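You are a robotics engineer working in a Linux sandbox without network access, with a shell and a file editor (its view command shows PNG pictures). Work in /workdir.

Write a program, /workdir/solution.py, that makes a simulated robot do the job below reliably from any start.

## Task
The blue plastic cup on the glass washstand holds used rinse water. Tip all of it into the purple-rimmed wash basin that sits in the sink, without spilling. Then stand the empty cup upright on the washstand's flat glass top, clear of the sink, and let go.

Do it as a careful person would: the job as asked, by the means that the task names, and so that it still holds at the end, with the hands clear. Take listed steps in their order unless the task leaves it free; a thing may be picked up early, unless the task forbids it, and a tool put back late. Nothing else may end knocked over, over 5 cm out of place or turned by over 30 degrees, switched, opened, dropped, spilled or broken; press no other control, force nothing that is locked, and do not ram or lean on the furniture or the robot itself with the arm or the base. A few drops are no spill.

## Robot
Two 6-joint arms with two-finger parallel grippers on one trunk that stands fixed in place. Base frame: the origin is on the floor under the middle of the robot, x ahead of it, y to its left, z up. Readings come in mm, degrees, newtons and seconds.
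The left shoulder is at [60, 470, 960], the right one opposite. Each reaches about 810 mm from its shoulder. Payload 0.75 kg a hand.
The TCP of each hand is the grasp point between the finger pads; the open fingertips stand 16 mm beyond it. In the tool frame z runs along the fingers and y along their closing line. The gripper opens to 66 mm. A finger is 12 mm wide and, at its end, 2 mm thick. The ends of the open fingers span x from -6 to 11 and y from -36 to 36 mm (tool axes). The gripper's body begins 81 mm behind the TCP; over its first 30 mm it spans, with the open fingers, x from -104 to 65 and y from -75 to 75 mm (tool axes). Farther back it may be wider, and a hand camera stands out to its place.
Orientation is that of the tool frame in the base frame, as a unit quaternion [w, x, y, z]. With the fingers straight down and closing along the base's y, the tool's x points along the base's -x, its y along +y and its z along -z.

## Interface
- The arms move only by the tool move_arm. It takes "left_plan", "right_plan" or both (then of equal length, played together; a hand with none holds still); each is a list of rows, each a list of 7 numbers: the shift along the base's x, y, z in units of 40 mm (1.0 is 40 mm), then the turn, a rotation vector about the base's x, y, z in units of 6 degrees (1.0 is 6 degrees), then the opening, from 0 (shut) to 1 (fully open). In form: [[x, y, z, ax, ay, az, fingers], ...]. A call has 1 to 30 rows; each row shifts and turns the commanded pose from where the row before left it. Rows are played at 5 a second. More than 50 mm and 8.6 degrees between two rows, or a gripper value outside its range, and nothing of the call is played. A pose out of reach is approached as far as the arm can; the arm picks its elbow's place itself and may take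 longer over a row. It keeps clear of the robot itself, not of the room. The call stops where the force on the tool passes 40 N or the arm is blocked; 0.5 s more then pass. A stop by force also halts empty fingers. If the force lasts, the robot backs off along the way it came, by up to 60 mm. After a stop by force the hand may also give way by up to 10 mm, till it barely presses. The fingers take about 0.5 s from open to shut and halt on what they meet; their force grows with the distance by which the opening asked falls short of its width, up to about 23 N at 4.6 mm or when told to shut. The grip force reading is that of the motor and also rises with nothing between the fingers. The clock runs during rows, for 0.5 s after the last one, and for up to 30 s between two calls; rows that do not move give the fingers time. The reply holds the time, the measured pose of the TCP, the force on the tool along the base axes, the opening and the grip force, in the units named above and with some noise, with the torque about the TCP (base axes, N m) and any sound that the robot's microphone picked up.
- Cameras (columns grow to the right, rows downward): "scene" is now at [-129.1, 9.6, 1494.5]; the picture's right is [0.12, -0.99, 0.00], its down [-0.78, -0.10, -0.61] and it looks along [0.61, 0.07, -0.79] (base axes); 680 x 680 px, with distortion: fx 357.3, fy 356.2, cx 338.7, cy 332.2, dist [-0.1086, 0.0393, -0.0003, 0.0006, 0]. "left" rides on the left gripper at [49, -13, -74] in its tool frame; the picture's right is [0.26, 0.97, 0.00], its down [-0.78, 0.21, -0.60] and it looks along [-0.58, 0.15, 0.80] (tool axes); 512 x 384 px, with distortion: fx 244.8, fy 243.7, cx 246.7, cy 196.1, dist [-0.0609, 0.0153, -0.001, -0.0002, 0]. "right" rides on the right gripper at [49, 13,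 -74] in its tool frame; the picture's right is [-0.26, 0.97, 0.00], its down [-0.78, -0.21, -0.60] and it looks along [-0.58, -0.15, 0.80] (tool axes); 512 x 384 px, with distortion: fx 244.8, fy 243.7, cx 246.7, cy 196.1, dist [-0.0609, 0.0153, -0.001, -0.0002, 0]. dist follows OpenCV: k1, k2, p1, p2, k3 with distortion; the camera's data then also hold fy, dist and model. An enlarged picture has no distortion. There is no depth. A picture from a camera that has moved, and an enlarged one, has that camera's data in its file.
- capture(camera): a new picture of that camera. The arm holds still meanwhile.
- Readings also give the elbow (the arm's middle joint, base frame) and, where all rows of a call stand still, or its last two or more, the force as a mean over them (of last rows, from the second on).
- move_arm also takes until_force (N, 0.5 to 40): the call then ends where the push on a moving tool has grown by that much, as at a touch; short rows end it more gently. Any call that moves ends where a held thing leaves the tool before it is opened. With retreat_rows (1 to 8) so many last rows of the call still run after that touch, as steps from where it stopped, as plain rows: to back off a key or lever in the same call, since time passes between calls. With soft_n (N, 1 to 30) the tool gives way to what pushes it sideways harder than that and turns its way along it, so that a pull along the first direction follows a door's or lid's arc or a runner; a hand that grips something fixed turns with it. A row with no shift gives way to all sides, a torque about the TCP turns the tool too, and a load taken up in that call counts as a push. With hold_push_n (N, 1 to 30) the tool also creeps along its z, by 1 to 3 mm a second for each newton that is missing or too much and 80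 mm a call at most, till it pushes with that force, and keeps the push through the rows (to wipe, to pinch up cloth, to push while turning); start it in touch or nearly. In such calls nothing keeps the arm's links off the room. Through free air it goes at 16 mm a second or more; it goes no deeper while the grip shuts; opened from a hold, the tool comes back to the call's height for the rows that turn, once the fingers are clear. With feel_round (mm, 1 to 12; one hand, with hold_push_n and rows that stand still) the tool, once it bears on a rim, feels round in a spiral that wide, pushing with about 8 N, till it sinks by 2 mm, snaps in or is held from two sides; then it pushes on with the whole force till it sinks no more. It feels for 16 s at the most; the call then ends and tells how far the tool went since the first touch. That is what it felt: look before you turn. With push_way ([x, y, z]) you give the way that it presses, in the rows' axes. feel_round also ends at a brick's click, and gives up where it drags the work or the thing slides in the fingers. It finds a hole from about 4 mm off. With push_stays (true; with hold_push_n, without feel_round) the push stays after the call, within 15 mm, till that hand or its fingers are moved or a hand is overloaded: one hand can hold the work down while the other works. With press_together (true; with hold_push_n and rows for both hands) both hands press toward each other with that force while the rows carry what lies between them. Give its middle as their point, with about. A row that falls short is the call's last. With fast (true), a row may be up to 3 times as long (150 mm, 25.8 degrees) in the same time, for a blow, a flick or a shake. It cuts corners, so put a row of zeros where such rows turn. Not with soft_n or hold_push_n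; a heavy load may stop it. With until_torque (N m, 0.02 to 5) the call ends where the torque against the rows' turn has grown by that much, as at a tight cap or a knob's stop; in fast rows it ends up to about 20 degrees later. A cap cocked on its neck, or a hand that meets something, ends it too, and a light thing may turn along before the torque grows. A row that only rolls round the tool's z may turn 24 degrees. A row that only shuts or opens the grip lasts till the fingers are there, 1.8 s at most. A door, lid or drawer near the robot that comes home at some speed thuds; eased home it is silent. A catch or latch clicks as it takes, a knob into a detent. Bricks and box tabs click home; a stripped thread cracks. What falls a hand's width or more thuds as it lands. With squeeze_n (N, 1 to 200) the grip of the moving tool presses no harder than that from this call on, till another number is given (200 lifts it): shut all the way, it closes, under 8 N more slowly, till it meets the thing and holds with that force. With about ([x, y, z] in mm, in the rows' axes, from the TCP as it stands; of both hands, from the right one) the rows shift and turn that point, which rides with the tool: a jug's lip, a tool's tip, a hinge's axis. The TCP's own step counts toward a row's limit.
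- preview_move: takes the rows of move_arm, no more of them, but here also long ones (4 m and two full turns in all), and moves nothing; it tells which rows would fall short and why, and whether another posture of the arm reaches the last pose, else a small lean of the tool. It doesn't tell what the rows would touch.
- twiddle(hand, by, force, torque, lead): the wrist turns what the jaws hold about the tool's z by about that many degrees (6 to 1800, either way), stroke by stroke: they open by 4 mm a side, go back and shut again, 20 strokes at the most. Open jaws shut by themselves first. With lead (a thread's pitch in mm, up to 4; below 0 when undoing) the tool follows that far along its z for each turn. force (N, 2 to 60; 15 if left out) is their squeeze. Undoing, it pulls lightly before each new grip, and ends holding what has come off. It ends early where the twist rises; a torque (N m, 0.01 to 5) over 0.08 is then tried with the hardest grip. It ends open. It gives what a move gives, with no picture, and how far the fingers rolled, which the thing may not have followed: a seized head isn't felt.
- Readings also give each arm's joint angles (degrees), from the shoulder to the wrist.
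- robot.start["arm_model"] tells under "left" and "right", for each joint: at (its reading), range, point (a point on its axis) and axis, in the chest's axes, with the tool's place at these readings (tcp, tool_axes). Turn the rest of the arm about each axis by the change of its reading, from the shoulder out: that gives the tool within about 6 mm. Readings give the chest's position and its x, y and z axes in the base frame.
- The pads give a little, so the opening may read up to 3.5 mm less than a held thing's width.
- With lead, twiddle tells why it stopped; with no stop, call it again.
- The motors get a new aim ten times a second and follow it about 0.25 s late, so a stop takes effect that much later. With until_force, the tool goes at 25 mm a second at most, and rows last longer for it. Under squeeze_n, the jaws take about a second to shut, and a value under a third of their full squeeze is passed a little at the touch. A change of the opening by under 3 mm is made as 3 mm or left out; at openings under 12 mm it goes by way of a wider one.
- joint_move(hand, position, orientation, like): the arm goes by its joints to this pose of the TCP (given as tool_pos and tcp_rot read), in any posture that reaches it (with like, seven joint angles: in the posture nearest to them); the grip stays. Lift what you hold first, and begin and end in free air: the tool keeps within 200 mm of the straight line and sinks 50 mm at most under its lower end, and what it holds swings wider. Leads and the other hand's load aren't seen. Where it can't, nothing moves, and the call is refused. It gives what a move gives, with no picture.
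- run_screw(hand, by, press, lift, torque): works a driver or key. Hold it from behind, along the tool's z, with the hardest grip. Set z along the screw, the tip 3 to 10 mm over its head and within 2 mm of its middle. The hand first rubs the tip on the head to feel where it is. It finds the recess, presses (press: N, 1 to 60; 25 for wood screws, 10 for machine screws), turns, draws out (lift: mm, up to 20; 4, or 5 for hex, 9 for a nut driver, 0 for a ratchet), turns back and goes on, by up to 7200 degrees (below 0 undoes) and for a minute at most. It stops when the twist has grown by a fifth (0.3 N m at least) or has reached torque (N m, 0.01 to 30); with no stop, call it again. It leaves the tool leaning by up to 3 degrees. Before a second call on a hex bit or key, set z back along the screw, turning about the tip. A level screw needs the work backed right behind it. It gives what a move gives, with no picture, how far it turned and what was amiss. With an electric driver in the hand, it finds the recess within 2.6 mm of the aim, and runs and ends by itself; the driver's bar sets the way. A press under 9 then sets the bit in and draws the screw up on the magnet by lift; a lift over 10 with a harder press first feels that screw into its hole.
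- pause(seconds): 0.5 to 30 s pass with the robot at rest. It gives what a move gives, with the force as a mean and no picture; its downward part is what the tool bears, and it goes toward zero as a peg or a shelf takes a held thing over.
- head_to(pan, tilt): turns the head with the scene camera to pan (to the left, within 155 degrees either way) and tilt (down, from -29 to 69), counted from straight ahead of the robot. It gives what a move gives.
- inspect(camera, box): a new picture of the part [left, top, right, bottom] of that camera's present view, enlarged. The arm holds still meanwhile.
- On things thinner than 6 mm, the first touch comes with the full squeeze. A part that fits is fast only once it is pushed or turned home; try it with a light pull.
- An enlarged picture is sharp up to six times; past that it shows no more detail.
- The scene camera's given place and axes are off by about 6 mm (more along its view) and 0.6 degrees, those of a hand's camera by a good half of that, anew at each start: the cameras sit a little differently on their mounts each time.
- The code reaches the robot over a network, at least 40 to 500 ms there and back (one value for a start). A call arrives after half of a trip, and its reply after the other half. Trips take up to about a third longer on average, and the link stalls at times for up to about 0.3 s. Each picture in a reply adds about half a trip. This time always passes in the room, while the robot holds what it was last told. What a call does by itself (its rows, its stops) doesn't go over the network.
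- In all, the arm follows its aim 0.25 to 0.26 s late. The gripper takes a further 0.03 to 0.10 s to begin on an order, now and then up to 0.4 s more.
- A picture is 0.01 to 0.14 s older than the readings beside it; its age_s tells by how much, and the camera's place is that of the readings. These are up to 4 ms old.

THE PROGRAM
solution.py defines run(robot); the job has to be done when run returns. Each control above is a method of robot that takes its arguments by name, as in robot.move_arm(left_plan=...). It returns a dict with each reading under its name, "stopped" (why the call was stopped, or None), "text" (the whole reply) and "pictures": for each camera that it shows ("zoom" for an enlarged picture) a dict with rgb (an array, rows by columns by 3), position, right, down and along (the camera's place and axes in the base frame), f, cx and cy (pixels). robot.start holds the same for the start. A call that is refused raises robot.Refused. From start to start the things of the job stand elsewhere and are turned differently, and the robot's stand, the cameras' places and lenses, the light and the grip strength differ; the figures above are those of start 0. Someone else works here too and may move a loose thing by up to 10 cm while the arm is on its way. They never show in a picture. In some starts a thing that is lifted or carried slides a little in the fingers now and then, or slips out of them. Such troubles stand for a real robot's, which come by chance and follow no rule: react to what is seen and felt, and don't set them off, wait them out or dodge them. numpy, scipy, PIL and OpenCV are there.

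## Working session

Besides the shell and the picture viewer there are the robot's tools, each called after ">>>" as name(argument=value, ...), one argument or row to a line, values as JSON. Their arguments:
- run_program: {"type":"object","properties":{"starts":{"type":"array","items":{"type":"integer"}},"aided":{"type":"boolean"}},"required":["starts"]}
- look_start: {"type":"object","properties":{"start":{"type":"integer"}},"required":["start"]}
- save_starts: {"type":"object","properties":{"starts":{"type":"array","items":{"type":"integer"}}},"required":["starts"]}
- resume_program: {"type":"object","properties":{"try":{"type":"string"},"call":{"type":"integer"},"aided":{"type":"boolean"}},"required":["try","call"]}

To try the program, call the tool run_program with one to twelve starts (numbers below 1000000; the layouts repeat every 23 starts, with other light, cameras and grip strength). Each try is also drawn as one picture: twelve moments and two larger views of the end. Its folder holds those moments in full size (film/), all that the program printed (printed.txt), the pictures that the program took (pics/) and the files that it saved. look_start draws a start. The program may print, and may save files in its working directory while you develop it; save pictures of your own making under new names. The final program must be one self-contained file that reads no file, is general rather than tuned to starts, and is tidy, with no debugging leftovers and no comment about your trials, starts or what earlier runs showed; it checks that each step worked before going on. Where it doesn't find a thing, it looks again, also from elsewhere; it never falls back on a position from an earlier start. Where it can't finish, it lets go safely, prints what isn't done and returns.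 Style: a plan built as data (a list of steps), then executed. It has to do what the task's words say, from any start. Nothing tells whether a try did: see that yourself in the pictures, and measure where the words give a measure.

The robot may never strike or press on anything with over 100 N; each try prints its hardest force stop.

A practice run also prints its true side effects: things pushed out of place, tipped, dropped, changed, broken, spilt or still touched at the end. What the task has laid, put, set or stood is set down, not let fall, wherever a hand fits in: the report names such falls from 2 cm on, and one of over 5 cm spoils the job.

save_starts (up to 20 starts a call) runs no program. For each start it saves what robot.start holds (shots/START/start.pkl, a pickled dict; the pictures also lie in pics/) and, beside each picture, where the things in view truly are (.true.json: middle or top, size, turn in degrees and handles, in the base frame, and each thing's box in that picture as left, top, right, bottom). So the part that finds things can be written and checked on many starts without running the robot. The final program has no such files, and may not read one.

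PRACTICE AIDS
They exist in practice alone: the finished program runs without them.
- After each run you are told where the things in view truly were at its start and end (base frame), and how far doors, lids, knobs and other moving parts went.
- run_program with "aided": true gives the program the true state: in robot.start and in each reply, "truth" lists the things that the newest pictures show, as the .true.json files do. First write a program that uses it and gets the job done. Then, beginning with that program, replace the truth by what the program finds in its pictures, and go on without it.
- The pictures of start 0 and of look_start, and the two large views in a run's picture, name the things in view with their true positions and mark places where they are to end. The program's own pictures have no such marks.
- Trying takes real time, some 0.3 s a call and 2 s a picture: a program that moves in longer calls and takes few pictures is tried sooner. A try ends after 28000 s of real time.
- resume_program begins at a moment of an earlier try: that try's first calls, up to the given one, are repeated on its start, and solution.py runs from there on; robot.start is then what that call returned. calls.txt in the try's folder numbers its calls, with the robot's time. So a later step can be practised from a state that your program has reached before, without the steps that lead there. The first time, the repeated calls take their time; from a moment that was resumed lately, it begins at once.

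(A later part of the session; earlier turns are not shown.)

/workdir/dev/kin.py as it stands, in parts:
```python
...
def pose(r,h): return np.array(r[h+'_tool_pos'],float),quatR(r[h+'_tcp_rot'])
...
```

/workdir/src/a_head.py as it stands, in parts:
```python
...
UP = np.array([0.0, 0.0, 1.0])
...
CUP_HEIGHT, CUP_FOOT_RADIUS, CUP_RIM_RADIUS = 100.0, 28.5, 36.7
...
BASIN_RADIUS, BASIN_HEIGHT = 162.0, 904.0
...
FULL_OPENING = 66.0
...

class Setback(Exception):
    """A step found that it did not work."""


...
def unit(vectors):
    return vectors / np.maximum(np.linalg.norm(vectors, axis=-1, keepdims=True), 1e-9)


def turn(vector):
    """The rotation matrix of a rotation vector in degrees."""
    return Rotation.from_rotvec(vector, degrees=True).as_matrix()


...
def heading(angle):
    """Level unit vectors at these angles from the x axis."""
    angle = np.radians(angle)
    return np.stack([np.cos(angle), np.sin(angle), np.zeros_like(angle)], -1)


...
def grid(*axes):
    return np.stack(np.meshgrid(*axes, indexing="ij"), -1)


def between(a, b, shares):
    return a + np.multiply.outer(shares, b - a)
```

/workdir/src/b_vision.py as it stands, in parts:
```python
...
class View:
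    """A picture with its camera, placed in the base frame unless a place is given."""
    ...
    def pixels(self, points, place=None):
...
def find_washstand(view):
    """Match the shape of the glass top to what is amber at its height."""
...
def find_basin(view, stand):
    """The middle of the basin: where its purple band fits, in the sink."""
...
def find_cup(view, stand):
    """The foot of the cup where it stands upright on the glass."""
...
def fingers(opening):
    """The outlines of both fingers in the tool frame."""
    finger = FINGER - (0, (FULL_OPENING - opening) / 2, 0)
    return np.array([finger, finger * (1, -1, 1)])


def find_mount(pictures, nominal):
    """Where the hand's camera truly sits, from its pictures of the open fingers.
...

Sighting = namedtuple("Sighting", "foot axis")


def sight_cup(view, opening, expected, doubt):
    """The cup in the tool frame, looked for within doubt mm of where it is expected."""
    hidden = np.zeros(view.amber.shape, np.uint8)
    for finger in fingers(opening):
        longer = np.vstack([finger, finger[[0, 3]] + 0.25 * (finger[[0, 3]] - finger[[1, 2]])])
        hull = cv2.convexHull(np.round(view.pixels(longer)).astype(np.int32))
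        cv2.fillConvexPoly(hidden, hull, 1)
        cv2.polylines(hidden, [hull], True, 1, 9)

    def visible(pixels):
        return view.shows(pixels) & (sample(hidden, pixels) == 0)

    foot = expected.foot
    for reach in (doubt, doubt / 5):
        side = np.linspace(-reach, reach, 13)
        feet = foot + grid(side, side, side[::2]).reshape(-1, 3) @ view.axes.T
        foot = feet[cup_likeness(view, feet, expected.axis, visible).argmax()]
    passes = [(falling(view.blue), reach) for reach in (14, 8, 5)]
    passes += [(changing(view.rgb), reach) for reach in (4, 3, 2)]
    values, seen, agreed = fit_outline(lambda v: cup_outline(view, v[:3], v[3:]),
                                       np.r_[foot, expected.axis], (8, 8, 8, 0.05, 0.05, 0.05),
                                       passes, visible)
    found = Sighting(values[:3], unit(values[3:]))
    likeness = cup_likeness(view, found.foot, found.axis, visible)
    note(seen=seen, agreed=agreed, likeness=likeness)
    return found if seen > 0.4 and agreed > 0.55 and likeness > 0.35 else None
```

View /workdir/out/a.png

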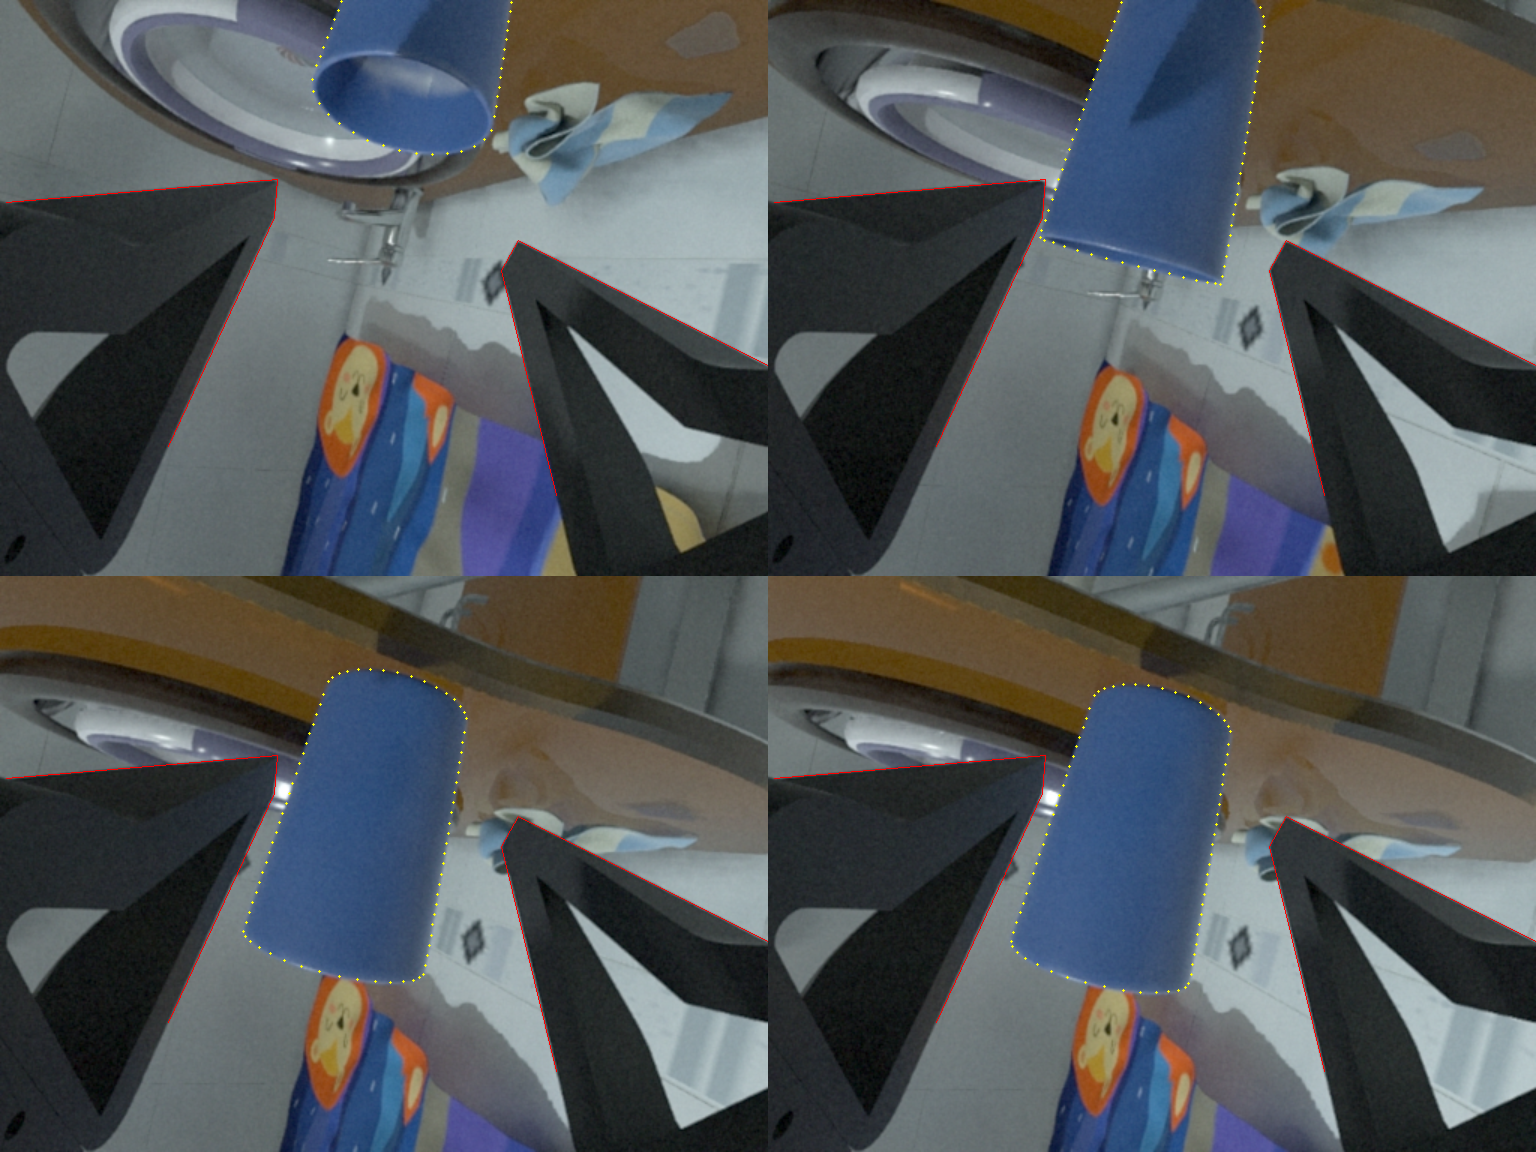

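```bash
cd /workdir; grep -v preview runs/006_start1/printed.txt | cut -c1-230; python3 - <<'EOF'
import pickle
log=pickle.load(open('runs/006_start1/log.pkl','rb'))
print(log[0][1]['text'])
EOF
```

```text
[ 24.8  -8.9   0.   83.3   0.  106.2  24.8] [ 31.38 -57.24   0.   149.34   0.    32.9   -0.  ]
stage None t 6.4 err [-1.19  0.27  1.  ] [-0.16  0.17 -0.06] q [30.9, -57.5, 0.0, 149.1, 0.9, 33.6, -0.9] qc [ 31.38 -57.24   0.   149.34   0.    32.9   -0.  ] F [8.3, -2.5, 7.7]
half None t 8.3 err [-1.26 -0.    7.1 ] [-0.11 -1.14  0.04] q [31.1, -54.9, 0.0, 161.5, 1.1, 17.3, -1.1] qc [ 31.38 -53.18   0.   161.85   0.    16.33  -0.  ] F [-4.7, 3.9, 9.6]
low None t 10.3 err [-0.93 -0.74  6.3 ] [-0.21 -0.96 -0.14] q [31.3, -46.8, 0.0, 168.6, 6.4, 2.3, -6.4] qc [ 31.38 -44.56   0.   168.87   0.     0.69  -0.  ] F [-4.1, 3.8, 11.5]
still None t 11.8 err [-1.34 -0.64  5.7 ] [-0.31 -0.83 -0.03] q [31.3, -46.6, 0.0, 168.7, 6.7, 2.2, -6.5] qc [ 31.38 -44.56   0.   168.87   0.     0.69  -0.  ] F [-4.5, 3.0, 10.2]
lat1 None t 12.6 err [-1.48 -1.61  5.4 ] [-0.46 -0.87  0.02] q [31.3, -46.6, 0.0, 168.8, 7.0, 2.2, -6.7] qc [ 30.67 -44.56   0.   168.87  40.37   0.91 -40.78] F [-2.5, 1.9, 7.3]
lat1 None t 13.4 err [-1.82 -2.81  5.2 ] [-0.35 -0.68 -0.01] q [31.3, -46.6, 0.0, 168.8, 7.3, 2.2, -7.2] qc [ 29.95 -44.55   0.   168.87  59.5    1.36 -60.31] F [-2.5, 1.9, 4.9]
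lat1 None t 14.2 err [-1.89 -3.51  5.  ] [-0.24 -0.7   0.01] q [31.2, -46.6, 0.0, 168.8, 8.2, 2.2, -8.1] qc [ 29.23 -44.54   0.   168.86  68.5    1.9  -69.72] F [1.7, -0.2, 1.9]
lat1 None t 15.0 err [-1.66 -3.54  4.8 ] [ 0.04 -0.73  0.03] q [30.9, -46.6, 0.0, 168.8, 10.1, 2.2, -10.4] qc [ 28.52 -44.52   0.   168.86  73.48   2.45 -75.11] F [-3.0, 4.1, 7.3]
lat1 None t 15.8 err [-1.86 -3.26  4.4 ] [ 0.14 -0.7   0.08] q [30.6, -46.6, 0.0, 168.8, 11.9, 2.2, -12.5] qc [ 27.8  -44.5    0.   168.85  76.58   3.02 -78.62] F [-3.4, 2.1, 6.0]
lat1 None t 16.6 err [-2.   -3.64  4.3 ] [ 0.14 -0.75  0.37] q [30.4, -46.6, 0.0, 168.9, 13.9, 2.2, -14.5] qc [ 27.09 -44.47   0.   168.84  78.69   3.59 -81.13] F [-2.7, 3.3, 4.9]
lat-1 None t 17.5 err [-2.48 -2.82  3.7 ] [ 0.16 -0.43  0.13] q [30.4, -46.6, 0.0, 168.9, 15.0, 2.5, -15.6] qc [ 27.8  -44.5    0.   168.85  76.58   3.02 -78.62] F [-0.3, -0.5, -1.2]
lat-1 None t 18.3 err [-2.51 -1.96  3.6 ] [ 0.05 -0.4   0.35] q [30.4, -46.6, 0.0, 168.9, 15.7, 2.5, -16.2] qc [ 28.52 -44.52   0.   168.86  73.48   2.45 -75.11] F [-0.7, -0.7, 1.1]
lat-1 None t 19.1 err [-2.6  -1.01  3.6 ] [ 0.   -0.42  0.2 ] q [30.4, -46.6, 0.0, 168.9, 15.8, 2.5, -16.2] qc [ 29.23 -44.54   0.   168.86  68.5    1.9  -69.72] F [0.0, 0.1, 0.1]
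lat-1 None t 19.9 err [-2.6  -0.01  3.5 ] [-0.03 -0.32  0.19] q [30.4, -46.6, 0.0, 168.9, 15.8, 2.5, -16.2] qc [ 29.95 -44.55   0.   168.87  59.5    1.36 -60.31] F [0.1, -0.1, 0.2]
lat-1 None t 20.8 err [-2.55 -0.04  3.3 ] [-0.07 -0.33  0.04] q [30.6, -46.6, 0.0, 168.9, 15.8, 2.5, -16.2] qc [ 30.67 -44.56   0.   168.87  40.37   0.91 -40.78] F [0.3, -0.3, 2.6]
lat-1 None t 21.6 err [-2.72  0.28  3.1 ] [-0.2  -0.26 -0.02] q [30.8, -46.6, 0.0, 168.9, 15.6, 2.5, -15.9] qc [ 31.38 -44.56   0.   168.87   0.     0.69  -0.  ] F [-0.1, 0.3, 3.2]
lat-1 None t 22.4 err [-2.85  0.14  2.9 ] [-0.34 -0.3  -0.22] q [31.1, -46.6, 0.0, 168.9, 14.3, 2.5, -14.4] qc [ 32.1  -44.56   0.   168.87 -40.37   0.91  40.78] F [0.2, 0.5, 4.1]
lat-1 None t 23.2 err [-2.88  1.01  2.8 ] [-0.27 -0.18 -0.19] q [31.1, -46.6, 0.0, 168.9, 13.0, 2.5, -13.1] qc [ 32.82 -44.55   0.   168.87 -59.5    1.36  60.31] F [5.3, -2.5, 1.9]
up2 None t 24.1 err [-4.53  0.82 -1.4 ] [-0.4   0.48 -0.27] q [31.3, -46.6, 0.0, 169.0, 9.1, 3.3, -9.0] qc [ 32.82 -45.1    0.   168.58 -37.67   1.92  38.48] F [7.0, -6.6, -8.2]
up2 None t 24.9 err [-5.5  0.7 -3.7] [-0.4   0.85 -0.24] q [31.4, -46.8, 0.0, 168.9, 5.5, 3.8, -5.4] qc [ 32.82 -45.62   0.   168.29 -26.7    2.62  27.5 ] F [4.8, -3.8, -14.7]
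up2 None t 25.8 err [-5.84 -0.1  -4.7 ] [-0.35  0.86 -0.34] q [31.8, -47.4, 0.0, 168.8, 1.3, 4.5, -0.9] qc [ 32.82 -46.13   0.   168.   -20.54   3.35  21.33] F [5.1, -2.4, -15.1]
up2 None t 26.7 err [-5.89 -0.01 -4.7 ] [-0.47  0.89  0.13] q [32.5, -47.8, 0.0, 168.5, -7.6, 5.3, 8.6] qc [ 32.82 -46.63   0.   167.71 -16.68   4.1   17.47] F [5.5, -2.6, -13.7]
up-2 None t 27.5 err [-5.29 -0.23 -1.9 ] [-0.05  0.74 -0.06] q [32.6, -47.8, 0.0, 168.4, -9.4, 5.2, 10.1] qc [ 32.82 -46.13   0.   168.   -20.54   3.35  21.33] F [2.9, -0.2, -2.6]
up-2 None t 28.3 err [-3.78 -0.01  2.2 ] [-0.17  0.01  0.03] q [32.6, -47.8, 0.0, 168.4, -11.6, 4.5, 12.4] qc [ 32.82 -45.62   0.   168.29 -26.7    2.62  27.5 ] F [-1.0, 0.3, 2.5]
up-2 None t 29.1 err [-2.41 -0.35  6.1 ] [-0.16 -0.78 -0.07] q [32.6, -47.8, 0.0, 168.4, -13.2, 3.7, 13.9] qc [ 32.82 -45.1    0.   168.58 -37.67   1.92  38.48] F [-6.0, 1.0, 11.3]
up-2 None t 29.9 err [-1.38 -0.89  6.7 ] [-0.16 -0.95 -0.23] q [32.6, -47.0, 0.0, 168.7, -14.7, 2.6, 15.3] qc [ 32.82 -44.55   0.   168.87 -59.5    1.36  60.31] F [-5.7, 1.5, 12.2]
up-2 None t 30.8 err [-2.05 -0.36  7.  ] [-0.07 -0.92 -0.18] q [32.4, -46.9, 0.0, 169.0, -15.2, 2.2, 15.7] qc [ 32.82 -43.99   0.   169.15 -97.42   1.19  98.25] F [-5.6, 0.7, 12.7]
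up-2 None t 31.6 err [-1.38 -0.3   7.4 ] [-0.16 -0.95 -0.23] q [32.2, -46.1, 0.0, 169.1, -15.9, 1.2, 16.3] qc [ 32.82 -43.4    0.   169.43  49.2   -1.55 -48.37] F [-5.3, 1.2, 12.3]
time: 6.4
left_tool_pos: [266.9, 344.1, 1048.0]
left_tcp_rot: [0.443, 0.24, 0.855, -0.126]
left_force: [8.3, -2.5, 7.7]
left_ft_torque: [0.16, 0.36, 0.03]
left_opening: 66.0
left_finger_force: 0.0
left_joint angles: [30.9, -57.5, 0.0, 149.1, 0.9, 33.6, -0.9]
left_elbow: [-130.0, 584.2, 1170.9]
right_tool_pos: [300.4, -470.2, 1158.8]
right_tcp_rot: [-0.003, 0.0, 1.0, -0.001]
right_force: [-0.7, 0.1, -1.0]
right_ft_torque: [-0.06, -0.19, -0.03]
right_opening: 66.0
right_finger_force: 0.0
right_joint angles: [0.0, -19.3, 0.0, 90.7, -0.1, 109.0, -0.2]
right_elbow: [17.1, -470.0, 1263.0]
left joints allow a turn about the tool's z of: [170.0, -180.0]
chest position: [0.0, -0.1, 959.8]
chest axes: [[1.0, 0.0, 0.0], [0.0, 1.0, 0.0], [0.0, 0.0, 1.0]]
head pan, tilt: [6.9, 48.3]
```

View /workdir/runs/006_start1/film.png

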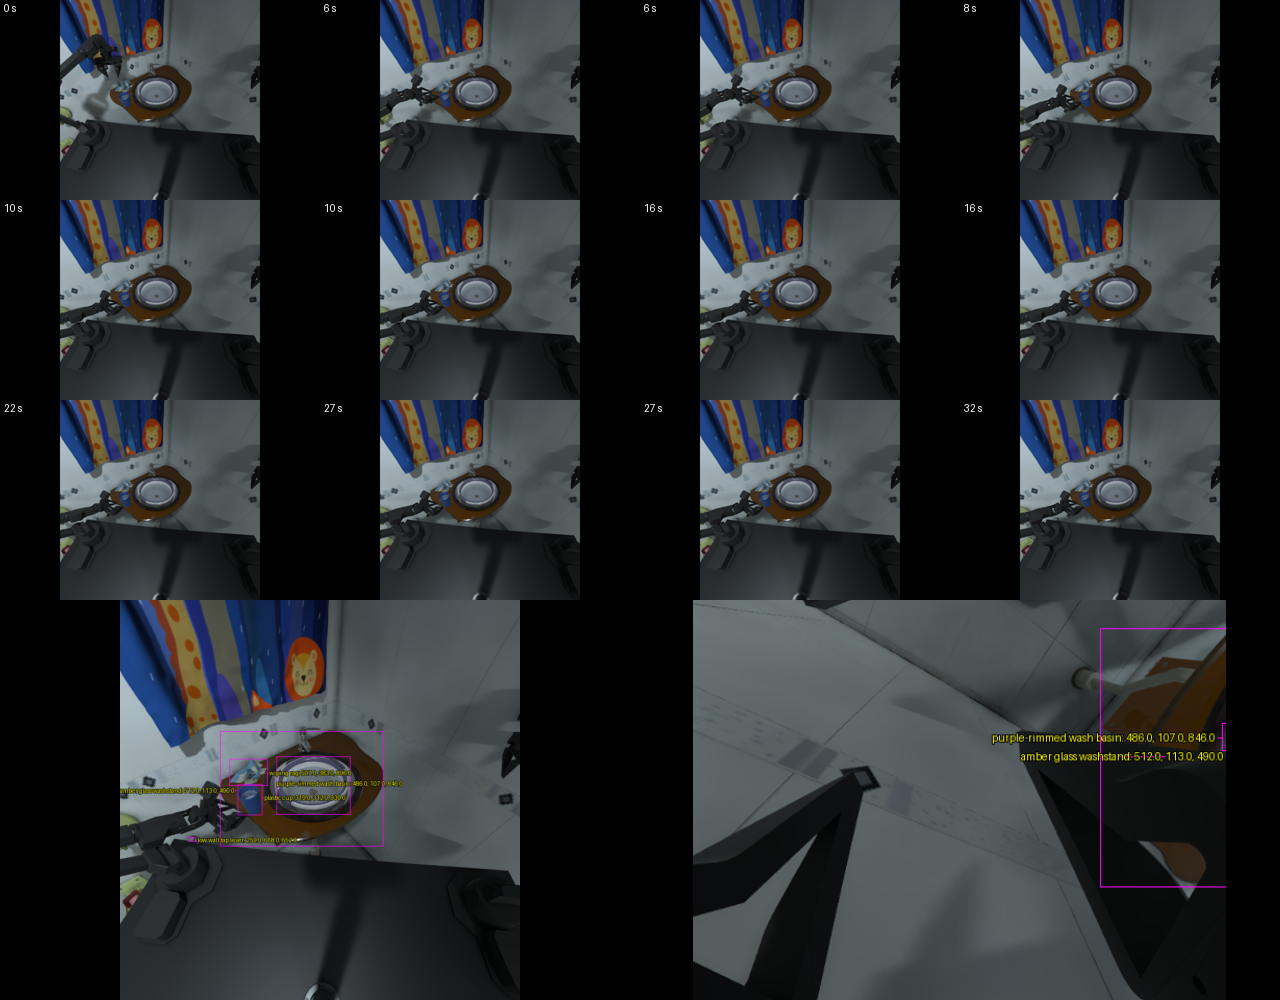

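```bash
cd /workdir; python3 - <<'EOF'
import pickle,os,sys
sys.path.insert(0,'dev'); import kin, numpy as np
np.set_printoptions(precision=2,suppress=True,linewidth=200)
for i in sorted(map(int,os.listdir('shots')))[:26]:
    s=pickle.load(open(f'shots/{i}/start.pkl','rb'))
    o=[]
    for h in ('left','right'):
        p,R=kin.pose(s,h); c=s['pictures'][h]
        o+=[p.round(),np.array(s[h+'_joint angles'])[[0,4,6]],R.T@(c['position']-p),(R.T@c['along']).round(3)*100,s[h+'_opening']]
    print(i,*o,s['head pan, tilt'])
EOF
```

```text
0 [ 257.  331. 1194.] [35.3 -0.1 35.2] [ 48.88 -12.1  -74.91] [-57.8  15.2  80.2] 65.9 [ 300. -470. 1158.] [ 0.   0.  -0.2] [ 48.55  12.39 -74.31] [-57.7 -15.3  80.2] 65.9 [7.0, 52.2]
1 [ 332.  344. 1146.] [24.8  0.  24.8] [ 48.   -12.4  -75.07] [-57.6  15.2  80.3] 66.0 [ 300. -470. 1159.] [ 0.  -0.1 -0.2] [ 49.42  12.45 -74.53] [-57.7 -15.4  80.2] 66.0 [6.9, 48.3]
2 [ 272.  318. 1147.] [35.6 -0.1 35.5] [ 49.17 -13.05 -75.18] [-57.7  15.4  80.2] 66.0 [ 301. -470. 1158.] [ 0.  -0.1  0.2] [ 48.    12.86 -74.64] [-57.8 -15.1  80.2] 66.0 [8.5, 50.9]
3 [ 264.  325. 1192.] [35.5 -0.1 35.3] [ 48.35 -13.4  -74.77] [-57.8  15.4  80.2] 65.9 [ 300. -470. 1158.] [ 0.   0.  -0.2] [ 48.77  13.4  -74.21] [-57.8 -15.4  80.1] 65.9 [4.7, 57.8]
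4 [ 258.  382. 1146.] [23.9  0.1 23.8] [ 48.83 -12.15 -75.43] [-57.6  15.3  80.3] 66.0 [ 300. -470. 1158.] [0.  0.1 0.2] [ 48.    12.36 -74.49] [-57.7 -15.3  80.2] 66.0 [8.5, 51.0]
5 [ 314.  363. 1147.] [22.7  0.1 22.7] [ 49.1  -12.05 -75.03] [-57.8  15.4  80.2] 65.9 [ 301. -470. 1159.] [0.  0.1 0.1] [ 48.32  12.25 -74.58] [-57.8 -15.1  80.2] 65.9 [19.1, 41.2]
6 [ 266.  389. 1219.] [21.4  0.2 21.5] [ 49.55 -12.1  -75.5 ] [-57.7  15.1  80.3] 66.0 [ 300. -470. 1158.] [ 0.1  0.  -0.1] [ 47.83  12.4  -74.81] [-57.7 -15.4  80.2] 66.0 [4.4, 57.7]
7 [ 300.  470. 1158.] [ 0.  -0.1  0.1] [ 47.43 -13.26 -75.05] [-57.6  15.2  80.3] 66.0 [ 290. -204. 1146.] [49.2  0.  49.2] [ 49.38  13.15 -74.64] [-57.5 -15.1  80.4] 66.0 [-22.4, 60.4]
8 [ 269.  394. 1186.] [19.8  0.  19.9] [ 47.98 -13.65 -75.04] [-57.7  15.3  80.2] 66.0 [ 301. -470. 1158.] [0.1 0.1 0.2] [ 48.98  13.35 -74.68] [-57.8 -15.4  80.2] 66.0 [9.0, 47.7]
9 [ 237.  345. 1148.] [35.2  0.  35.1] [ 48.05 -12.3  -74.76] [-57.7  15.3  80.2] 66.0 [ 300. -470. 1158.] [ 0.1 -0.1 -0.2] [ 48.97  12.55 -74.44] [-57.7 -15.1  80.2] 66.0 [4.3, 54.2]
10 [ 289.  302. 1146.] [36.2  0.1 36. ] [ 49.02 -13.4  -75.16] [-57.4  15.5  80.4] 65.9 [ 300. -470. 1158.] [-0.1  0.1  0.1] [ 47.8   13.26 -74.49] [-57.7 -15.2  80.2] 65.9 [5.9, 47.2]
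11 [ 273.  318. 1187.] [35.6 -0.1 35.6] [ 48.85 -13.45 -74.99] [-57.6  15.2  80.3] 65.9 [ 300. -470. 1158.] [0.  0.1 0. ] [ 48.25  13.35 -74.39] [-57.6 -15.3  80.3] 65.9 [9.2, 52.2]
12 [ 331.  328. 1147.] [27.6  0.  27.5] [ 47.78 -12.69 -75.17] [-57.8  15.3  80.2] 66.0 [ 300. -471. 1158.] [-0.1 -0.1  0.2] [ 49.23  12.86 -74.43] [-57.7 -15.3  80.3] 66.0 [14.3, 52.1]
13 [ 364.  381. 1147.] [16.2  0.  16.1] [ 49.15 -12.75 -74.73] [-57.6  15.3  80.3] 66.0 [ 300. -470. 1158.] [ 0.  -0.1  0. ] [ 48.27  12.85 -74.34] [-57.8 -15.3  80.2] 66.0 [5.3, 47.1]
14 [ 308.  327. 1147.] [29.9  0.1 29.8] [ 49.93 -12.35 -74.93] [-57.6  15.2  80.3] 65.9 [ 300. -470. 1159.] [ 0.  -0.1 -0.1] [ 47.7   12.35 -74.63] [-57.7 -15.3  80.2] 65.9 [11.3, 46.3]
15 [ 281.  343. 1147.] [30.   0.  29.9] [ 48.05 -12.9  -74.97] [-57.8  15.2  80.2] 65.9 [ 300. -470. 1158.] [ 0.  -0.1 -0.2] [ 49.1   12.95 -74.63] [-57.7 -15.4  80.2] 65.9 [10.0, 55.4]
16 [ 281.  310. 1147.] [35.8 -0.1 35.8] [ 48.2  -12.65 -74.59] [-57.7  15.4  80.2] 66.0 [ 301. -471. 1158.] [ 0.  -0.1 -0.1] [ 49.15  13.25 -74.53] [-57.6 -15.1  80.3] 66.0 [6.7, 48.9]
17 [ 283.  308. 1147.] [35.9  0.1 35.9] [ 48.   -12.05 -74.79] [-57.7  15.   80.3] 65.9 [ 300. -470. 1158.] [ 0.   0.1 -0.2] [ 48.85  12.44 -74.29] [-57.7 -15.6  80.2] 65.9 [4.3, 46.0]
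18 [ 259.  329. 1147.] [35.4  0.  35.3] [ 49.75 -12.6  -75.25] [-57.8  15.1  80.2] 66.1 [ 300. -470. 1159.] [0.  0.1 0.2] [ 48.69  12.75 -73.78] [-57.8 -15.4  80.1] 66.1 [5.8, 52.8]
19 [ 324.  423. 1175.] [10.1  0.  10.1] [ 48.03 -11.95 -75.34] [-57.8  15.2  80.1] 66.1 [ 300. -470. 1158.] [ 0.  -0.1 -0.1] [ 49.27  12.45 -74.73] [-57.7 -15.3  80.2] 66.1 [5.8, 53.6]
20 [ 298.  356. 1183.] [25.6 -0.1 25.5] [ 49.32 -13.25 -74.79] [-57.6  15.   80.4] 65.9 [ 301. -470. 1158.] [ 0.  -0.1 -0.2] [ 48.07  12.95 -74.54] [-57.8 -15.5  80.1] 65.9 [9.4, 56.0]
21 [ 307.  383. 1147.] [19.4  0.  19.3] [ 48.53 -12.   -75.16] [-57.6  15.5  80.3] 66.0 [ 301. -470. 1158.] [-0.1  0.1 -0.1] [ 49.1   11.95 -74.78] [-57.7 -15.1  80.2] 66.0 [6.1, 46.2]
22 [ 267.  323. 1147.] [35.5 -0.1 35.4] [ 47.65 -11.75 -75.19] [-57.9  15.2  80.1] 66.0 [ 300. -470. 1159.] [0.  0.1 0.1] [ 49.32  12.75 -74.38] [-57.8 -15.3  80.2] 66.0 [5.3, 56.7]
23 [ 355.  416. 1147.] [10.5 -0.1 10.3] [ 48.57 -13.4  -74.87] [-57.5  15.3  80.4] 66.1 [ 300. -470. 1158.] [ 0.   0.1 -0.2] [ 48.44  13.49 -74.31] [-57.6 -15.2  80.3] 66.1 [9.3, 55.1]
24 [ 282.  310. 1147.] [35.9  0.  35.8] [ 48.3  -13.85 -75.3 ] [-57.8  15.1  80.2] 66.1 [ 300. -470. 1159.] [ 0.  -0.1 -0.2] [ 48.92  13.35 -74.53] [-57.8 -15.4  80.1] 66.1 [9.3, 52.6]
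30 [ 301.  470. 1158.] [0.  0.  0.1] [ 48.68 -12.2  -75.01] [-57.6  15.3  80.3] 65.9 [ 299. -293. 1147.] [36.5 -0.1 36.4] [ 48.32  12.45 -74.19] [-57.7 -15.4  80.2] 65.9 [-24.6, 56.8]
```

```bash
cd /workdir; cat > src/c_arm.py <<'EOF'


# --------------------------------------------------------------------------------------- arm
# The hand stays in the upright plane through its shoulder, so five numbers give its pose. Such
# a stance is (azimuth, radius, height, pitch, roll); pitch is counted down from level.

def joints_of(stances):
    """The five moving joints for stances; NaN where one is out of reach."""
    azimuth, radius, height, pitch, roll = np.moveaxis(stances, -1, 0)
    out = radius - WRIST * np.cos(np.radians(pitch))
    rise = height - SHOULDER_HEIGHT + WRIST * np.sin(np.radians(pitch))
    span, slope = np.hypot(out, rise), np.arctan2(rise, out)
    with np.errstate(invalid="ignore"):
        upper, fore = (np.degrees(slope + way * np.arccos((a * a + span * span - b * b) / (2 * a * span)))
                       for a, b, way in ((UPPER_ARM, FOREARM, 1), (FOREARM, UPPER_ARM, -1)))
    return np.stack([azimuth, 90 - upper - ELBOW_BEND, upper - fore + ELBOW_BEND, pitch + fore, roll], -1)


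def links_of(joints):
    """Radius and height of the elbow, the wrist and the TCP."""
    slopes = 90 - np.cumsum(joints[..., 1:4], -1) - (ELBOW_BEND, 0, 0)
    lengths = np.array([[UPPER_ARM], [FOREARM], [WRIST]])
    return np.cumsum(lengths * heading(slopes)[..., :2], -2) + (0, SHOULDER_HEIGHT)


def stances_of(joints):
    pitch = joints[..., 1:4].sum(-1, keepdims=True) - 90
    return np.concatenate([joints[..., :1], links_of(joints)[..., 2, :], pitch, joints[..., 4:]], -1)


def tool_axes(azimuth, pitch, roll):
    angles = np.stack(np.broadcast_arrays(azimuth, pitch, roll), -1)
    return Rotation.from_euler("ZYX", angles, degrees=True).as_matrix() @ turn((0, 90, 0))


def cup_points(cup):
    """Points round the cup's foot and rim."""
    across = unit(np.cross(cup.axis, (0, 1, 0)))
    ring = heading(np.arange(0, 360, 30.0))[:, :2] @ np.array([across, np.cross(cup.axis, across)])
    return np.vstack([cup.foot + CUP_FOOT_RADIUS * ring,
                      cup.foot + CUP_HEIGHT * cup.axis + CUP_RIM_RADIUS * ring])


class Arm:
    """One arm with its hand and the hand's camera."""

    def __init__(self, robot, side):
        self.robot, self.side, self.reply = robot, side, robot.start
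        self.shoulder = np.array(SHOULDERS[side])
        self.jaws = 1.0
        self.take_stock()
        position, axes = self.pose
        view = View(robot.start["pictures"][side])
        self.told_mount = (view.position - position) @ axes, axes.T @ view.axes
        self.mount = None
        self.finger_pictures = [view.picture]

    def take_stock(self):
        """Take the measured pose as the commanded one."""
        self.ordered = self.pose
        self.lag = np.zeros(5)

    def read(self, name):
        return np.asarray(self.reply[f"{self.side}_{name}"], float)

    @property
    def pose(self):
        return self.read("tool_pos"), Rotation.from_quat(np.roll(self.read("tcp_rot"), -1)).as_matrix()

    @property
    def stance(self):
        position, axes = self.pose
        x, y, height = position - self.shoulder
        azimuth = np.degrees(np.arctan2(y, x))
        pitch = np.degrees(np.arctan2(-axes[2, 2], axes[:, 2] @ heading(azimuth)))
        rest = tool_axes(azimuth, pitch, 0).T @ axes
        return np.array([azimuth, np.hypot(x, y), height, pitch,
                         np.degrees(np.arctan2(rest[1, 0], rest[0, 0]))])

    def poses(self, stances):
        azimuth, radius, height, pitch, roll = np.moveaxis(stances, -1, 0)
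        return (self.shoulder + radius[..., None] * heading(azimuth) + height[..., None] * UP,
                tool_axes(azimuth, pitch, roll))

    def stance_for(self, target, carried, pitch, roll):
        """The stance that brings a point given in the tool frame to the target."""
        out, aside, rise = np.moveaxis(tool_axes(0, pitch, roll) @ carried, -1, 0)
        x, y, height = target - self.shoulder
        swing = np.arcsin(np.clip(aside / np.hypot(x, y), -1, 1))
        return np.stack(np.broadcast_arrays(np.degrees(np.arctan2(y, x) - swing),
                                            np.hypot(x, y) * np.cos(swing) - out,
                                            height - rise, pitch, roll), -1)

    def reaches(self, stances):
        joints = joints_of(stances)
        return bool(((joints > JOINT_LOW) & (joints < JOINT_HIGH)).all())

    def play(self, poses, openings):
        rows, ordered = [], self.ordered
        for position, axes, opening in zip(*poses, openings):
            twist = Rotation.from_matrix(axes @ ordered[1].T).as_rotvec(degrees=True)
            rows.append(np.r_[(position - ordered[0]) / 40, twist / 6, opening].tolist())
            ordered = position, axes
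        self.reply = self.robot.move_arm(**{f"{self.side}_plan": rows})
        self.ordered, self.jaws = ordered, openings[-1]
        if self.reply["stopped"]:
            self.take_stock()
            raise Setback(f"the arm was stopped ({self.reply['stopped']})")

    def follow(self, path, seconds):
        """Ease along a path of stances, each joint led by what its friction holds back."""
        if not self.reaches(path[-1]) or np.isnan(joints_of(path)).any():
            raise Setback("the pose is out of reach")
        count = int(np.clip(np.ceil(5 * seconds), 2, 29))
        time = np.r_[np.linspace(0, 1, count + 1)[1:], 1]
        shares, knots = time * time * (3 - 2 * time), np.linspace(0, 1, len(path))
        joints = joints_of(path)
        lead = JOINT_PLAY * np.clip(np.gradient(joints, knots, axis=0) / 0.15, -1, 1)
        aims = np.column_stack([np.interp(shares, knots, joint) for joint in (joints + lead).T]) + self.lag
        self.play(self.poses(stances_of(aims)), [self.jaws] * len(aims))
        self.lag = aims[-1] - lead[-1] - joints_of(self.stance)

    def go(self, goal, speed=FREE_SPEED):
        """Go to a stance at about this many mm a second."""
        path = between(self.stance, goal, np.linspace(0, 1, 61))
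        positions, axes = self.poses(path)
        turned = Rotation.from_matrix(axes[1:] @ axes[:-1].swapaxes(1, 2)).magnitude()
        seconds = np.maximum(np.linalg.norm(np.diff(positions, axis=0), axis=1), 330 * turned).max() * 60 / speed
        parts = int(np.ceil(seconds / 5))
        for part in range(1, parts + 1):
            end = path[60 * part // parts]
            self.follow(between(self.stance, end, np.linspace(0, 1, 31)), 0.5 + seconds / parts)

    def miss(self, goal):
        """How far the hand is from a stance: aside, out and up in mm, then pitch and roll."""
        return np.abs(goal - self.stance) * (np.radians(goal[1]), 1, 1, 1, 1)

    def settle(self, goal, within, speed=FREE_SPEED):
        """Go to a stance and correct until the readings agree with it."""
        for _ in range(7):
            if (self.miss(goal) < within).all():
                break
            self.go(goal, speed)

    def set_jaws(self, openings):
        """Open or shut the fingers through these openings in mm."""
        self.play([[part] * len(openings) for part in self.ordered], np.divide(openings, FULL_OPENING))

    def look(self, expected, doubt):
        """The cup in the tool frame, or None. Pictures of the open fingers place the camera."""
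        picture = self.robot.capture(camera=self.side)["pictures"][self.side]
        opening = float(self.read("opening"))
        if opening > FULL_OPENING - 1 and (self.mount is None or len(self.finger_pictures) < 3):
            self.finger_pictures.append(picture)
            self.mount = find_mount(self.finger_pictures, self.told_mount) or self.mount
        return sight_cup(View(picture, self.mount or self.told_mount), opening, expected, doubt)

    def to_tool(self, cup):
        position, axes = self.pose
        return Cup((cup.foot - position) @ axes, cup.axis @ axes)

    def to_base(self, cup):
        position, axes = self.pose
        return Cup(position + axes @ cup.foot, axes @ cup.axis)
EOF
python3 - <<'EOF'
s=open('/workdir/src/b_vision.py').read()
s=s.replace('''Sighting = namedtuple("Sighting", "foot axis")


''','').replace('Sighting(','Cup(')
open('/workdir/src/b_vision.py','w').write(s)
s=open('/workdir/src/a_head.py').read()
s=s.replace('''

class Setback''','''
# The arms. The joints are those that move: swing, shoulder, elbow, wrist and roll.
SHOULDERS, SHOULDER_HEIGHT = {"left": (60.0, 470.0, 0.0), "right": (60.0, -470.0, 0.0)}, 960.0
UPPER_ARM, FOREARM, WRIST, ELBOW_BEND = 305.9, 300.0, 199.7, 11.25
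JOINT_LOW, JOINT_HIGH = np.array([-170, -101, 25, -102, -170]), np.array([170, 67, 175, 123, 170])
JOINT_PLAY = np.array([0.45, 0.6, 0.45, 0.35, 0.3])
FREE_SPEED, CARRY_SPEED, CLOSE_SPEED = 110.0, 70.0, 30.0

Cup = namedtuple("Cup", "foot axis")


class Setback''')
open('/workdir/src/a_head.py','w').write(s)
EOF
cat > dev/x_job.py <<'EOF'

GRIP_HEIGHT, GRIP_PITCH = 29.0, 38.0
def grip_stance(arm, cup, back=0.0, up=0.0):
    point = cup.foot + GRIP_HEIGHT*cup.axis
    s = arm.stance_for(point, np.zeros(3), GRIP_PITCH, 0)
    u, v = heading(s[0]), heading(s[0]+90)
    pitch = GRIP_PITCH + np.degrees(np.arctan2(cup.axis@u, cup.axis[2]))
    n = -tool_axes(s[0], pitch, 0)[:,0]
    roll = -np.degrees(np.arctan2(cup.axis@v, cup.axis@n))
    return np.array([s[0], s[1]-back, s[2]+up, pitch, roll])
HAND = np.vstack([fingers(66).reshape(-1,3), grid([-104,65],[-75,75],[-81,-111]).reshape(-1,3)])
def run(robot):
    v=View(robot.start['pictures']['scene']); st=find_washstand(v); basin=find_basin(v,st); cup=Cup(find_cup(v,st),UP)
    side='left' if cup.foot[1]>100 else 'right'
    arm=Arm(robot,side)
    def zoom(p,half=60):
        x,y=v.pixels(p); robot.inspect(camera='scene',box=[int(x-half),int(y-half),int(x+half),int(y+half)])
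    zoom(cup.foot+50*UP)
    g=grip_stance(arm,cup)
    arm.go(np.array([g[0],g[1]-55,1030,65,0]))
    s=arm.look(arm.to_tool(cup),45); c=arm.to_base(s); print('look',c,'scene',cup.foot,arm.mount and arm.mount[0]-arm.told_mount[0])
    off=(c.foot-cup.foot)*(1,1,0); first=cup
    cup=Cup(c.foot,UP)
    for back,up,tol in ((55,20,(3,4,4,2,2)),(32,4,(1,2,2,1,1)),(20,0,(.6,2,2,1,1)),(10,0,(.6,2,2,1,1)),(0,0,(.8,2,2,1,1))):
        goal=grip_stance(arm,cup,back,up)
        for k in range(3):
            arm.settle(goal,tol,FREE_SPEED if back>40 else CLOSE_SPEED)
            s=arm.look(arm.to_tool(cup),15); cup=arm.to_base(s); goal=grip_stance(arm,cup,back,up)
            print('stage',back,cup,'tool',s,'miss',goal-arm.stance,arm.miss(goal))
            if (arm.miss(goal)<1.5*np.array(tol)).all() or back>40: break
    zoom(arm.pose[0])
    arm.set_jaws([62,59,56,53,0,0,0])
    held=arm.look(s,10); print('held',held,arm.to_base(held))
    g=arm.stance
    arm.go(g+(0,0,70,0,0),CARRY_SPEED)
    held=arm.look(held,10); print('held',held,arm.to_base(held))
    zoom(arm.pose[0])
    way=WAY if side=='left' else -WAY
    sh=np.linspace(0,1,61); pitch=GRIP_PITCH+(20-GRIP_PITCH)*sh; roll=way*150*sh
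    path=arm.stance_for(basin+off,held.foot+140*held.axis,pitch,roll)
    pts=np.vstack([HAND,cup_points(held)])
    low=(tool_axes(0,pitch,roll)@pts.T)[:,2].min(1)
    path[:,2]=BASIN_HEIGHT+28-low
    print(path[::6],joints_of(path[::6]))
    arm.settle(path[0],(4,4,4,2,2),CARRY_SPEED)
    held=arm.look(held,10); print('held',held,arm.to_base(held))
    for a,b,t in ((0,14,3),(14,28,5),(28,42,5),(42,60,4)):
        arm.follow(path[a:b+1]+np.outer(np.linspace(1,0,b-a+1),arm.stance-path[a]),t)
        h=arm.look(held,10); print('held',h,h and arm.to_base(h),'miss',path[b]-arm.stance); held=h or held
        zoom(arm.pose[0],70)
    robot.pause(seconds=3)
    for a,b in ((60,24),(24,0)):
        p=path[b:a+1][::-1]
        arm.follow(p+np.outer(np.linspace(1,0,len(p)),arm.stance-p[0]),4.5)
        zoom(arm.pose[0],70)
    held=arm.look(held,10); print('held',held,arm.to_base(held))
    spot=st.to_base(np.array([-272.,80]))+off
    spot[2]=cup.foot[2]
    def upright(held,spot):
        a=held.axis; roll=np.degrees(np.arctan2(a[1],-a[0])); pitch=np.degrees(np.arcsin(-a[2]))
        return arm.stance_for(spot,held.foot,pitch+g[3]-GRIP_PITCH,roll+g[4])
    down=upright(held,spot); print('down',down)
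    arm.go(down+(0,0,70,0,0),CARRY_SPEED)
    arm.settle(down+(0,0,25,0,0),(2,2,2,1,1),CARRY_SPEED)
    held=arm.look(held,10); print('held',held,arm.to_base(held))
    arm.go(down+(0,0,8,0,0),CLOSE_SPEED)
    for k in range(8):
        z=arm.stance[2]
        arm.go(np.r_[down[:2],z-2.5,down[3:]],CLOSE_SPEED)
        print('lower',arm.stance-down,arm.stance[2]-z,arm.read('force'))
        if arm.read('force')[2]>22: break
    h=arm.look(held,10); print('held',h,arm.to_base(h))
    arm.set_jaws([55,58,61,64,66,66,66])
    s=arm.look(held,10); cup=arm.to_base(s); print('free',s,cup,arm.miss(grip_stance(arm,cup)))
    arm.go(arm.stance+(0,-30,0,0,0),CLOSE_SPEED)
    arm.go(arm.stance+(0,-25,20,0,0),CLOSE_SPEED)
    s=arm.look(arm.to_tool(cup),10); print('free',s,arm.to_base(s))
    g=arm.stance
    arm.go(np.array([g[0],g[1],1060,65,0]))
    zoom(cup.foot+50*UP)
WAY=1
EOF
cat > dev/z_log.py <<'EOF'


np.set_printoptions(precision=2, suppress=True, linewidth=220)
def note(**k): print('      note', {a: np.round(b, 2).tolist() if not isinstance(b, str) else b for a, b in k.items()})
class Logged:
    def __init__(self, robot): self._r = robot; self.start = robot.start; self.Refused = robot.Refused; self.log = []; self.n = 0
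    def __getattr__(self, name):
        def call(**k):
            r = getattr(self._r, name)(**k); self.n += 1
            self.log.append((name, k, r))
            h = 'left' if 'left_plan' in k else 'right' if 'right_plan' in k else None
            if h: print(f"    [{self.n}] t={r['time']} rows={len(k[h+'_plan'])} pos={r[h+'_tool_pos']} q={r[h+'_joint angles']} F={r[h+'_force']} open={r[h+'_opening']} grip={r[h+'_finger_force']}", r['stopped'] or '', [l for l in r['text'].split('\n') if 'sound' in l or 'hear' in l] or '')
            else: print(f"    [{self.n}] {name} {k}")
            return r
        return call
_run = run
def run(robot):
    import pickle
    r = Logged(robot)
    try: _run(r)
    finally: pickle.dump((robot.start, r.log), open('log.pkl', 'wb'))
EOF
cat src/a_head.py src/b_vision.py src/c_arm.py dev/x_job.py dev/z_log.py > solution.py
python3 - <<'EOF'
import sys,pickle; sys.path.insert(0,'/workdir/dev'); import kin
exec(open('/workdir/solution.py').read())
class R: start=pickle.load(open('/workdir/shots/1/start.pkl','rb'))
for side in ('left','right'):
    a=Arm(R,side); print(a.stance,joints_of(a.stance),a.read('joint angles'),stances_of(joints_of(a.stance)),a.poses(a.stance)[0],a.pose[0],np.abs(a.poses(a.stance)[1]-a.pose[1]).max())
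s=a.stance_for(np.array([400,-100,950.]),np.array([-50,10,-30.]),30,70); p,A=a.poses(s); print(p+A@[-50,10,-30.])
ax=unit(np.array([-.8,.1,-.6])); print(tool_axes(0,np.degrees(np.arcsin(-ax[2])),np.degrees(np.arctan2(ax[1],-ax[0])))@ax)
c=Cup(np.array([400,-100,880.]),unit(np.array([.05,-.03,1]))); print(c.axis@a.poses(grip_stance(a,c))[1],np.sin(np.radians(38)))
EOF
```

```text
[ -24.85  299.54 1146.5    90.51  -24.85] [-24.85  -8.94  83.36 106.09 -24.85] [ 24.8  -8.9   0.   83.3   0.  106.2  24.8] [ -24.85  299.54 1146.5    90.51  -24.85] [ 331.8  344.1 1146.5] [ 331.8  344.1 1146.5] 0.00024233266821496475
[  -0.02  240.5  1158.7    90.34   -0.14] [ -0.02 -19.27  90.71 108.9   -0.14] [  0.  -19.3   0.   90.7  -0.1 108.9  -0.2] [  -0.02  240.5  1158.7    90.34   -0.14] [ 300.5 -470.1 1158.7] [ 300.5 -470.1 1158.7] 0.0020084715354882514
[ 400. -100.  950.]
[-0.  0.  1.]
[-0.79 -0.   -0.61] 0.6156614753256583
```

>>> run_program(
  starts=[1],
  aided=true,
)

```text
start 1: the program crashed; ended at 182 s after 125 calls; force stops 1, the hardest at 40 N; side effects: beaker tipped; beaker is still touched; picture: runs/007_start1/film.png
truly, at the start (base frame, mm): plastic cup middle [319.0, 312.0, 930.0], turned 41.0 degrees; purple-rimmed wash basin middle [486.0, 107.0, 846.0], turned -42.0 degrees; amber glass washstand middle [512.0, 113.0, 490.0], turned -45.0 degrees; wiping rag middle [507.0, 383.0, 896.0], its own corners [[447.0, 468.0, 881.0], [431.0, 391.0, 890.0], [551.0, 327.0, 887.0], [537.0, 367.0, 883.0]], 38% lying open; animal print curtain middle [590.0, 324.0, 1465.0], its own corners [[341.0, 540.0, 1137.0], [836.0, 89.0, 1131.0], [849.0, 62.0, 1800.0], [356.0, 554.0, 1800.0]], 5% lying open; mixer lever middle [711.0, 174.0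, 998.0], turned to -0.0 degrees (shut 0.0, open 28.0); mixer collar middle [715.0, 184.0, 979.0], turned to 50.2 degrees (shut -60.0, open 60.0)
truly, at the end (base frame, mm): plastic cup middle [577.0, 115.0, 973.0], turned -53.0 degrees; purple-rimmed wash basin middle [486.0, 107.0, 846.0], turned -42.0 degrees; amber glass washstand middle [512.0, 113.0, 490.0], turned -45.0 degrees; mixer lever middle [711.0, 174.0, 998.0], turned to -0.0 degrees (shut 0.0, open 28.0); wiping rag middle [507.0, 383.0, 896.0], its own corners [[447.0, 468.0, 881.0], [431.0, 391.0, 890.0], [551.0, 327.0, 887.0], [537.0, 367.0, 883.0]], 38% lying open
truly, parts that move: mixer lever turns from 0 (shut) to 28 (open) degrees: -0 at the start, -0 to -0 on the way, -0 at the end; mixer collar turns from -60 (shut) to 60 (open) degrees: 50.2 at the start, 50.2 to 50.2 on the way, 50.2 at the end; low wall tap lever turns from 0 (shut) to 80 (open) degrees: 0 at the start, 0 to 0 on the way, 0 at the end
ows=16 pos=[537.2, 146.4, 976.7] q=[34.1, 17.2, 0.0, 101.3, 1.6, 4.7, -37.2] F=[-13.9, 7.4, -1.2] open=59.7 grip=31.0  
    [117] capture {'camera': 'left'}
      note {'seen': 0.51, 'agreed': 0.83, 'likeness': 0.8}
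held Cup(foot=array([23.65,  0.07, 18.62]), axis=array([-0.78,  0.01, -0.62])) Cup(foot=array([549.18, 154.93, 950.43]), axis=array([-0.39, -0.27,  0.88])) miss [-0.71  1.01 -4.59  0.67 -0.59]
    [118] inspect {'camera': 'scene', 'box': [245, 197, 385, 337]}
    [119] t=173.0 rows=26 pos=[569.0, 152.0, 972.1] q=[31.9, 21.4, 0.0, 97.5, 11.9, 1.4, -81.7] F=[-25.0, 10.1, 1.0] open=59.1 grip=28.7  
    [120] capture {'camera': 'left'}
      note {'seen': 0.45, 'agreed': 0.53, 'likeness': 0.61}
held None None miss [ 0.43  0.82  0.5  -0.5   0.23]
    [121] inspect {'camera': 'scene', 'box': [245, 190, 385, 330]}
    [122] t=179.2 rows=26 pos=[591.4, 136.5, 981.2] q=[32.1, 25.1, 0.0, 91.4, 0.3, 0.6, -103.3] F=[-6.5, 3.1, -8.0] open=56.8 grip=28.4  
    [123] capture {'camera': 'left'}
      note {'seen': 0.54, 'agreed': 0.4, 'likeness': 0.48}
held None None miss [ 0.84 -0.42  5.81 -1.75  1.94]
    [124] inspect {'camera': 'scene', 'box': [252, 183, 392, 323]}
    [125] t=181.8 rows=21 pos=[592.5, 133.2, 982.7] q=[32.4, 25.5, 0.0, 90.1, -5.3, 2.2, -109.2] F=[-4.3, 1.7, -2.2] open=56.8 grip=28.2 stopped in row 9 (left hand): the force on the tool passed its limit at 40 N (the readings are from after the stop); the commanded pose is now the measured one 
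Traceback (most recent call last):
  File "solution.py", line 642, in run
    try: _run(r)
         ~~~~^^^
  File "solution.py", line 589, in run
    arm.follow(path[a:b+1]+np.outer(np.linspace(1,0,b-a+1),arm.stance-path[a]),t)
    ~~~~~~~~~~^^^^^^^^^^^^^^^^^^^^^^^^^^^^^^^^^^^^^^^^^^^^^^^^^^^^^^^^^^^^^^^^^^^
  File "solution.py", line 497, in follow
    self.play(self.poses(stances_of(aims)), [self.jaws] * len(aims))
    ~~~~~~~~~^^^^^^^^^^^^^^^^^^^^^^^^^^^^^^^^^^^^^^^^^^^^^^^^^^^^^^^
  File "solution.py", line 485, in play
    raise Setback(f"the arm was stopped ({self.reply['stopped']})")
<run_path>.Setback: the arm was stopped (stopped in row 9 (left hand): the force on the tool passed its limit at 40 N (the readings are from after the stop); the commanded pose is now the measured one)
```

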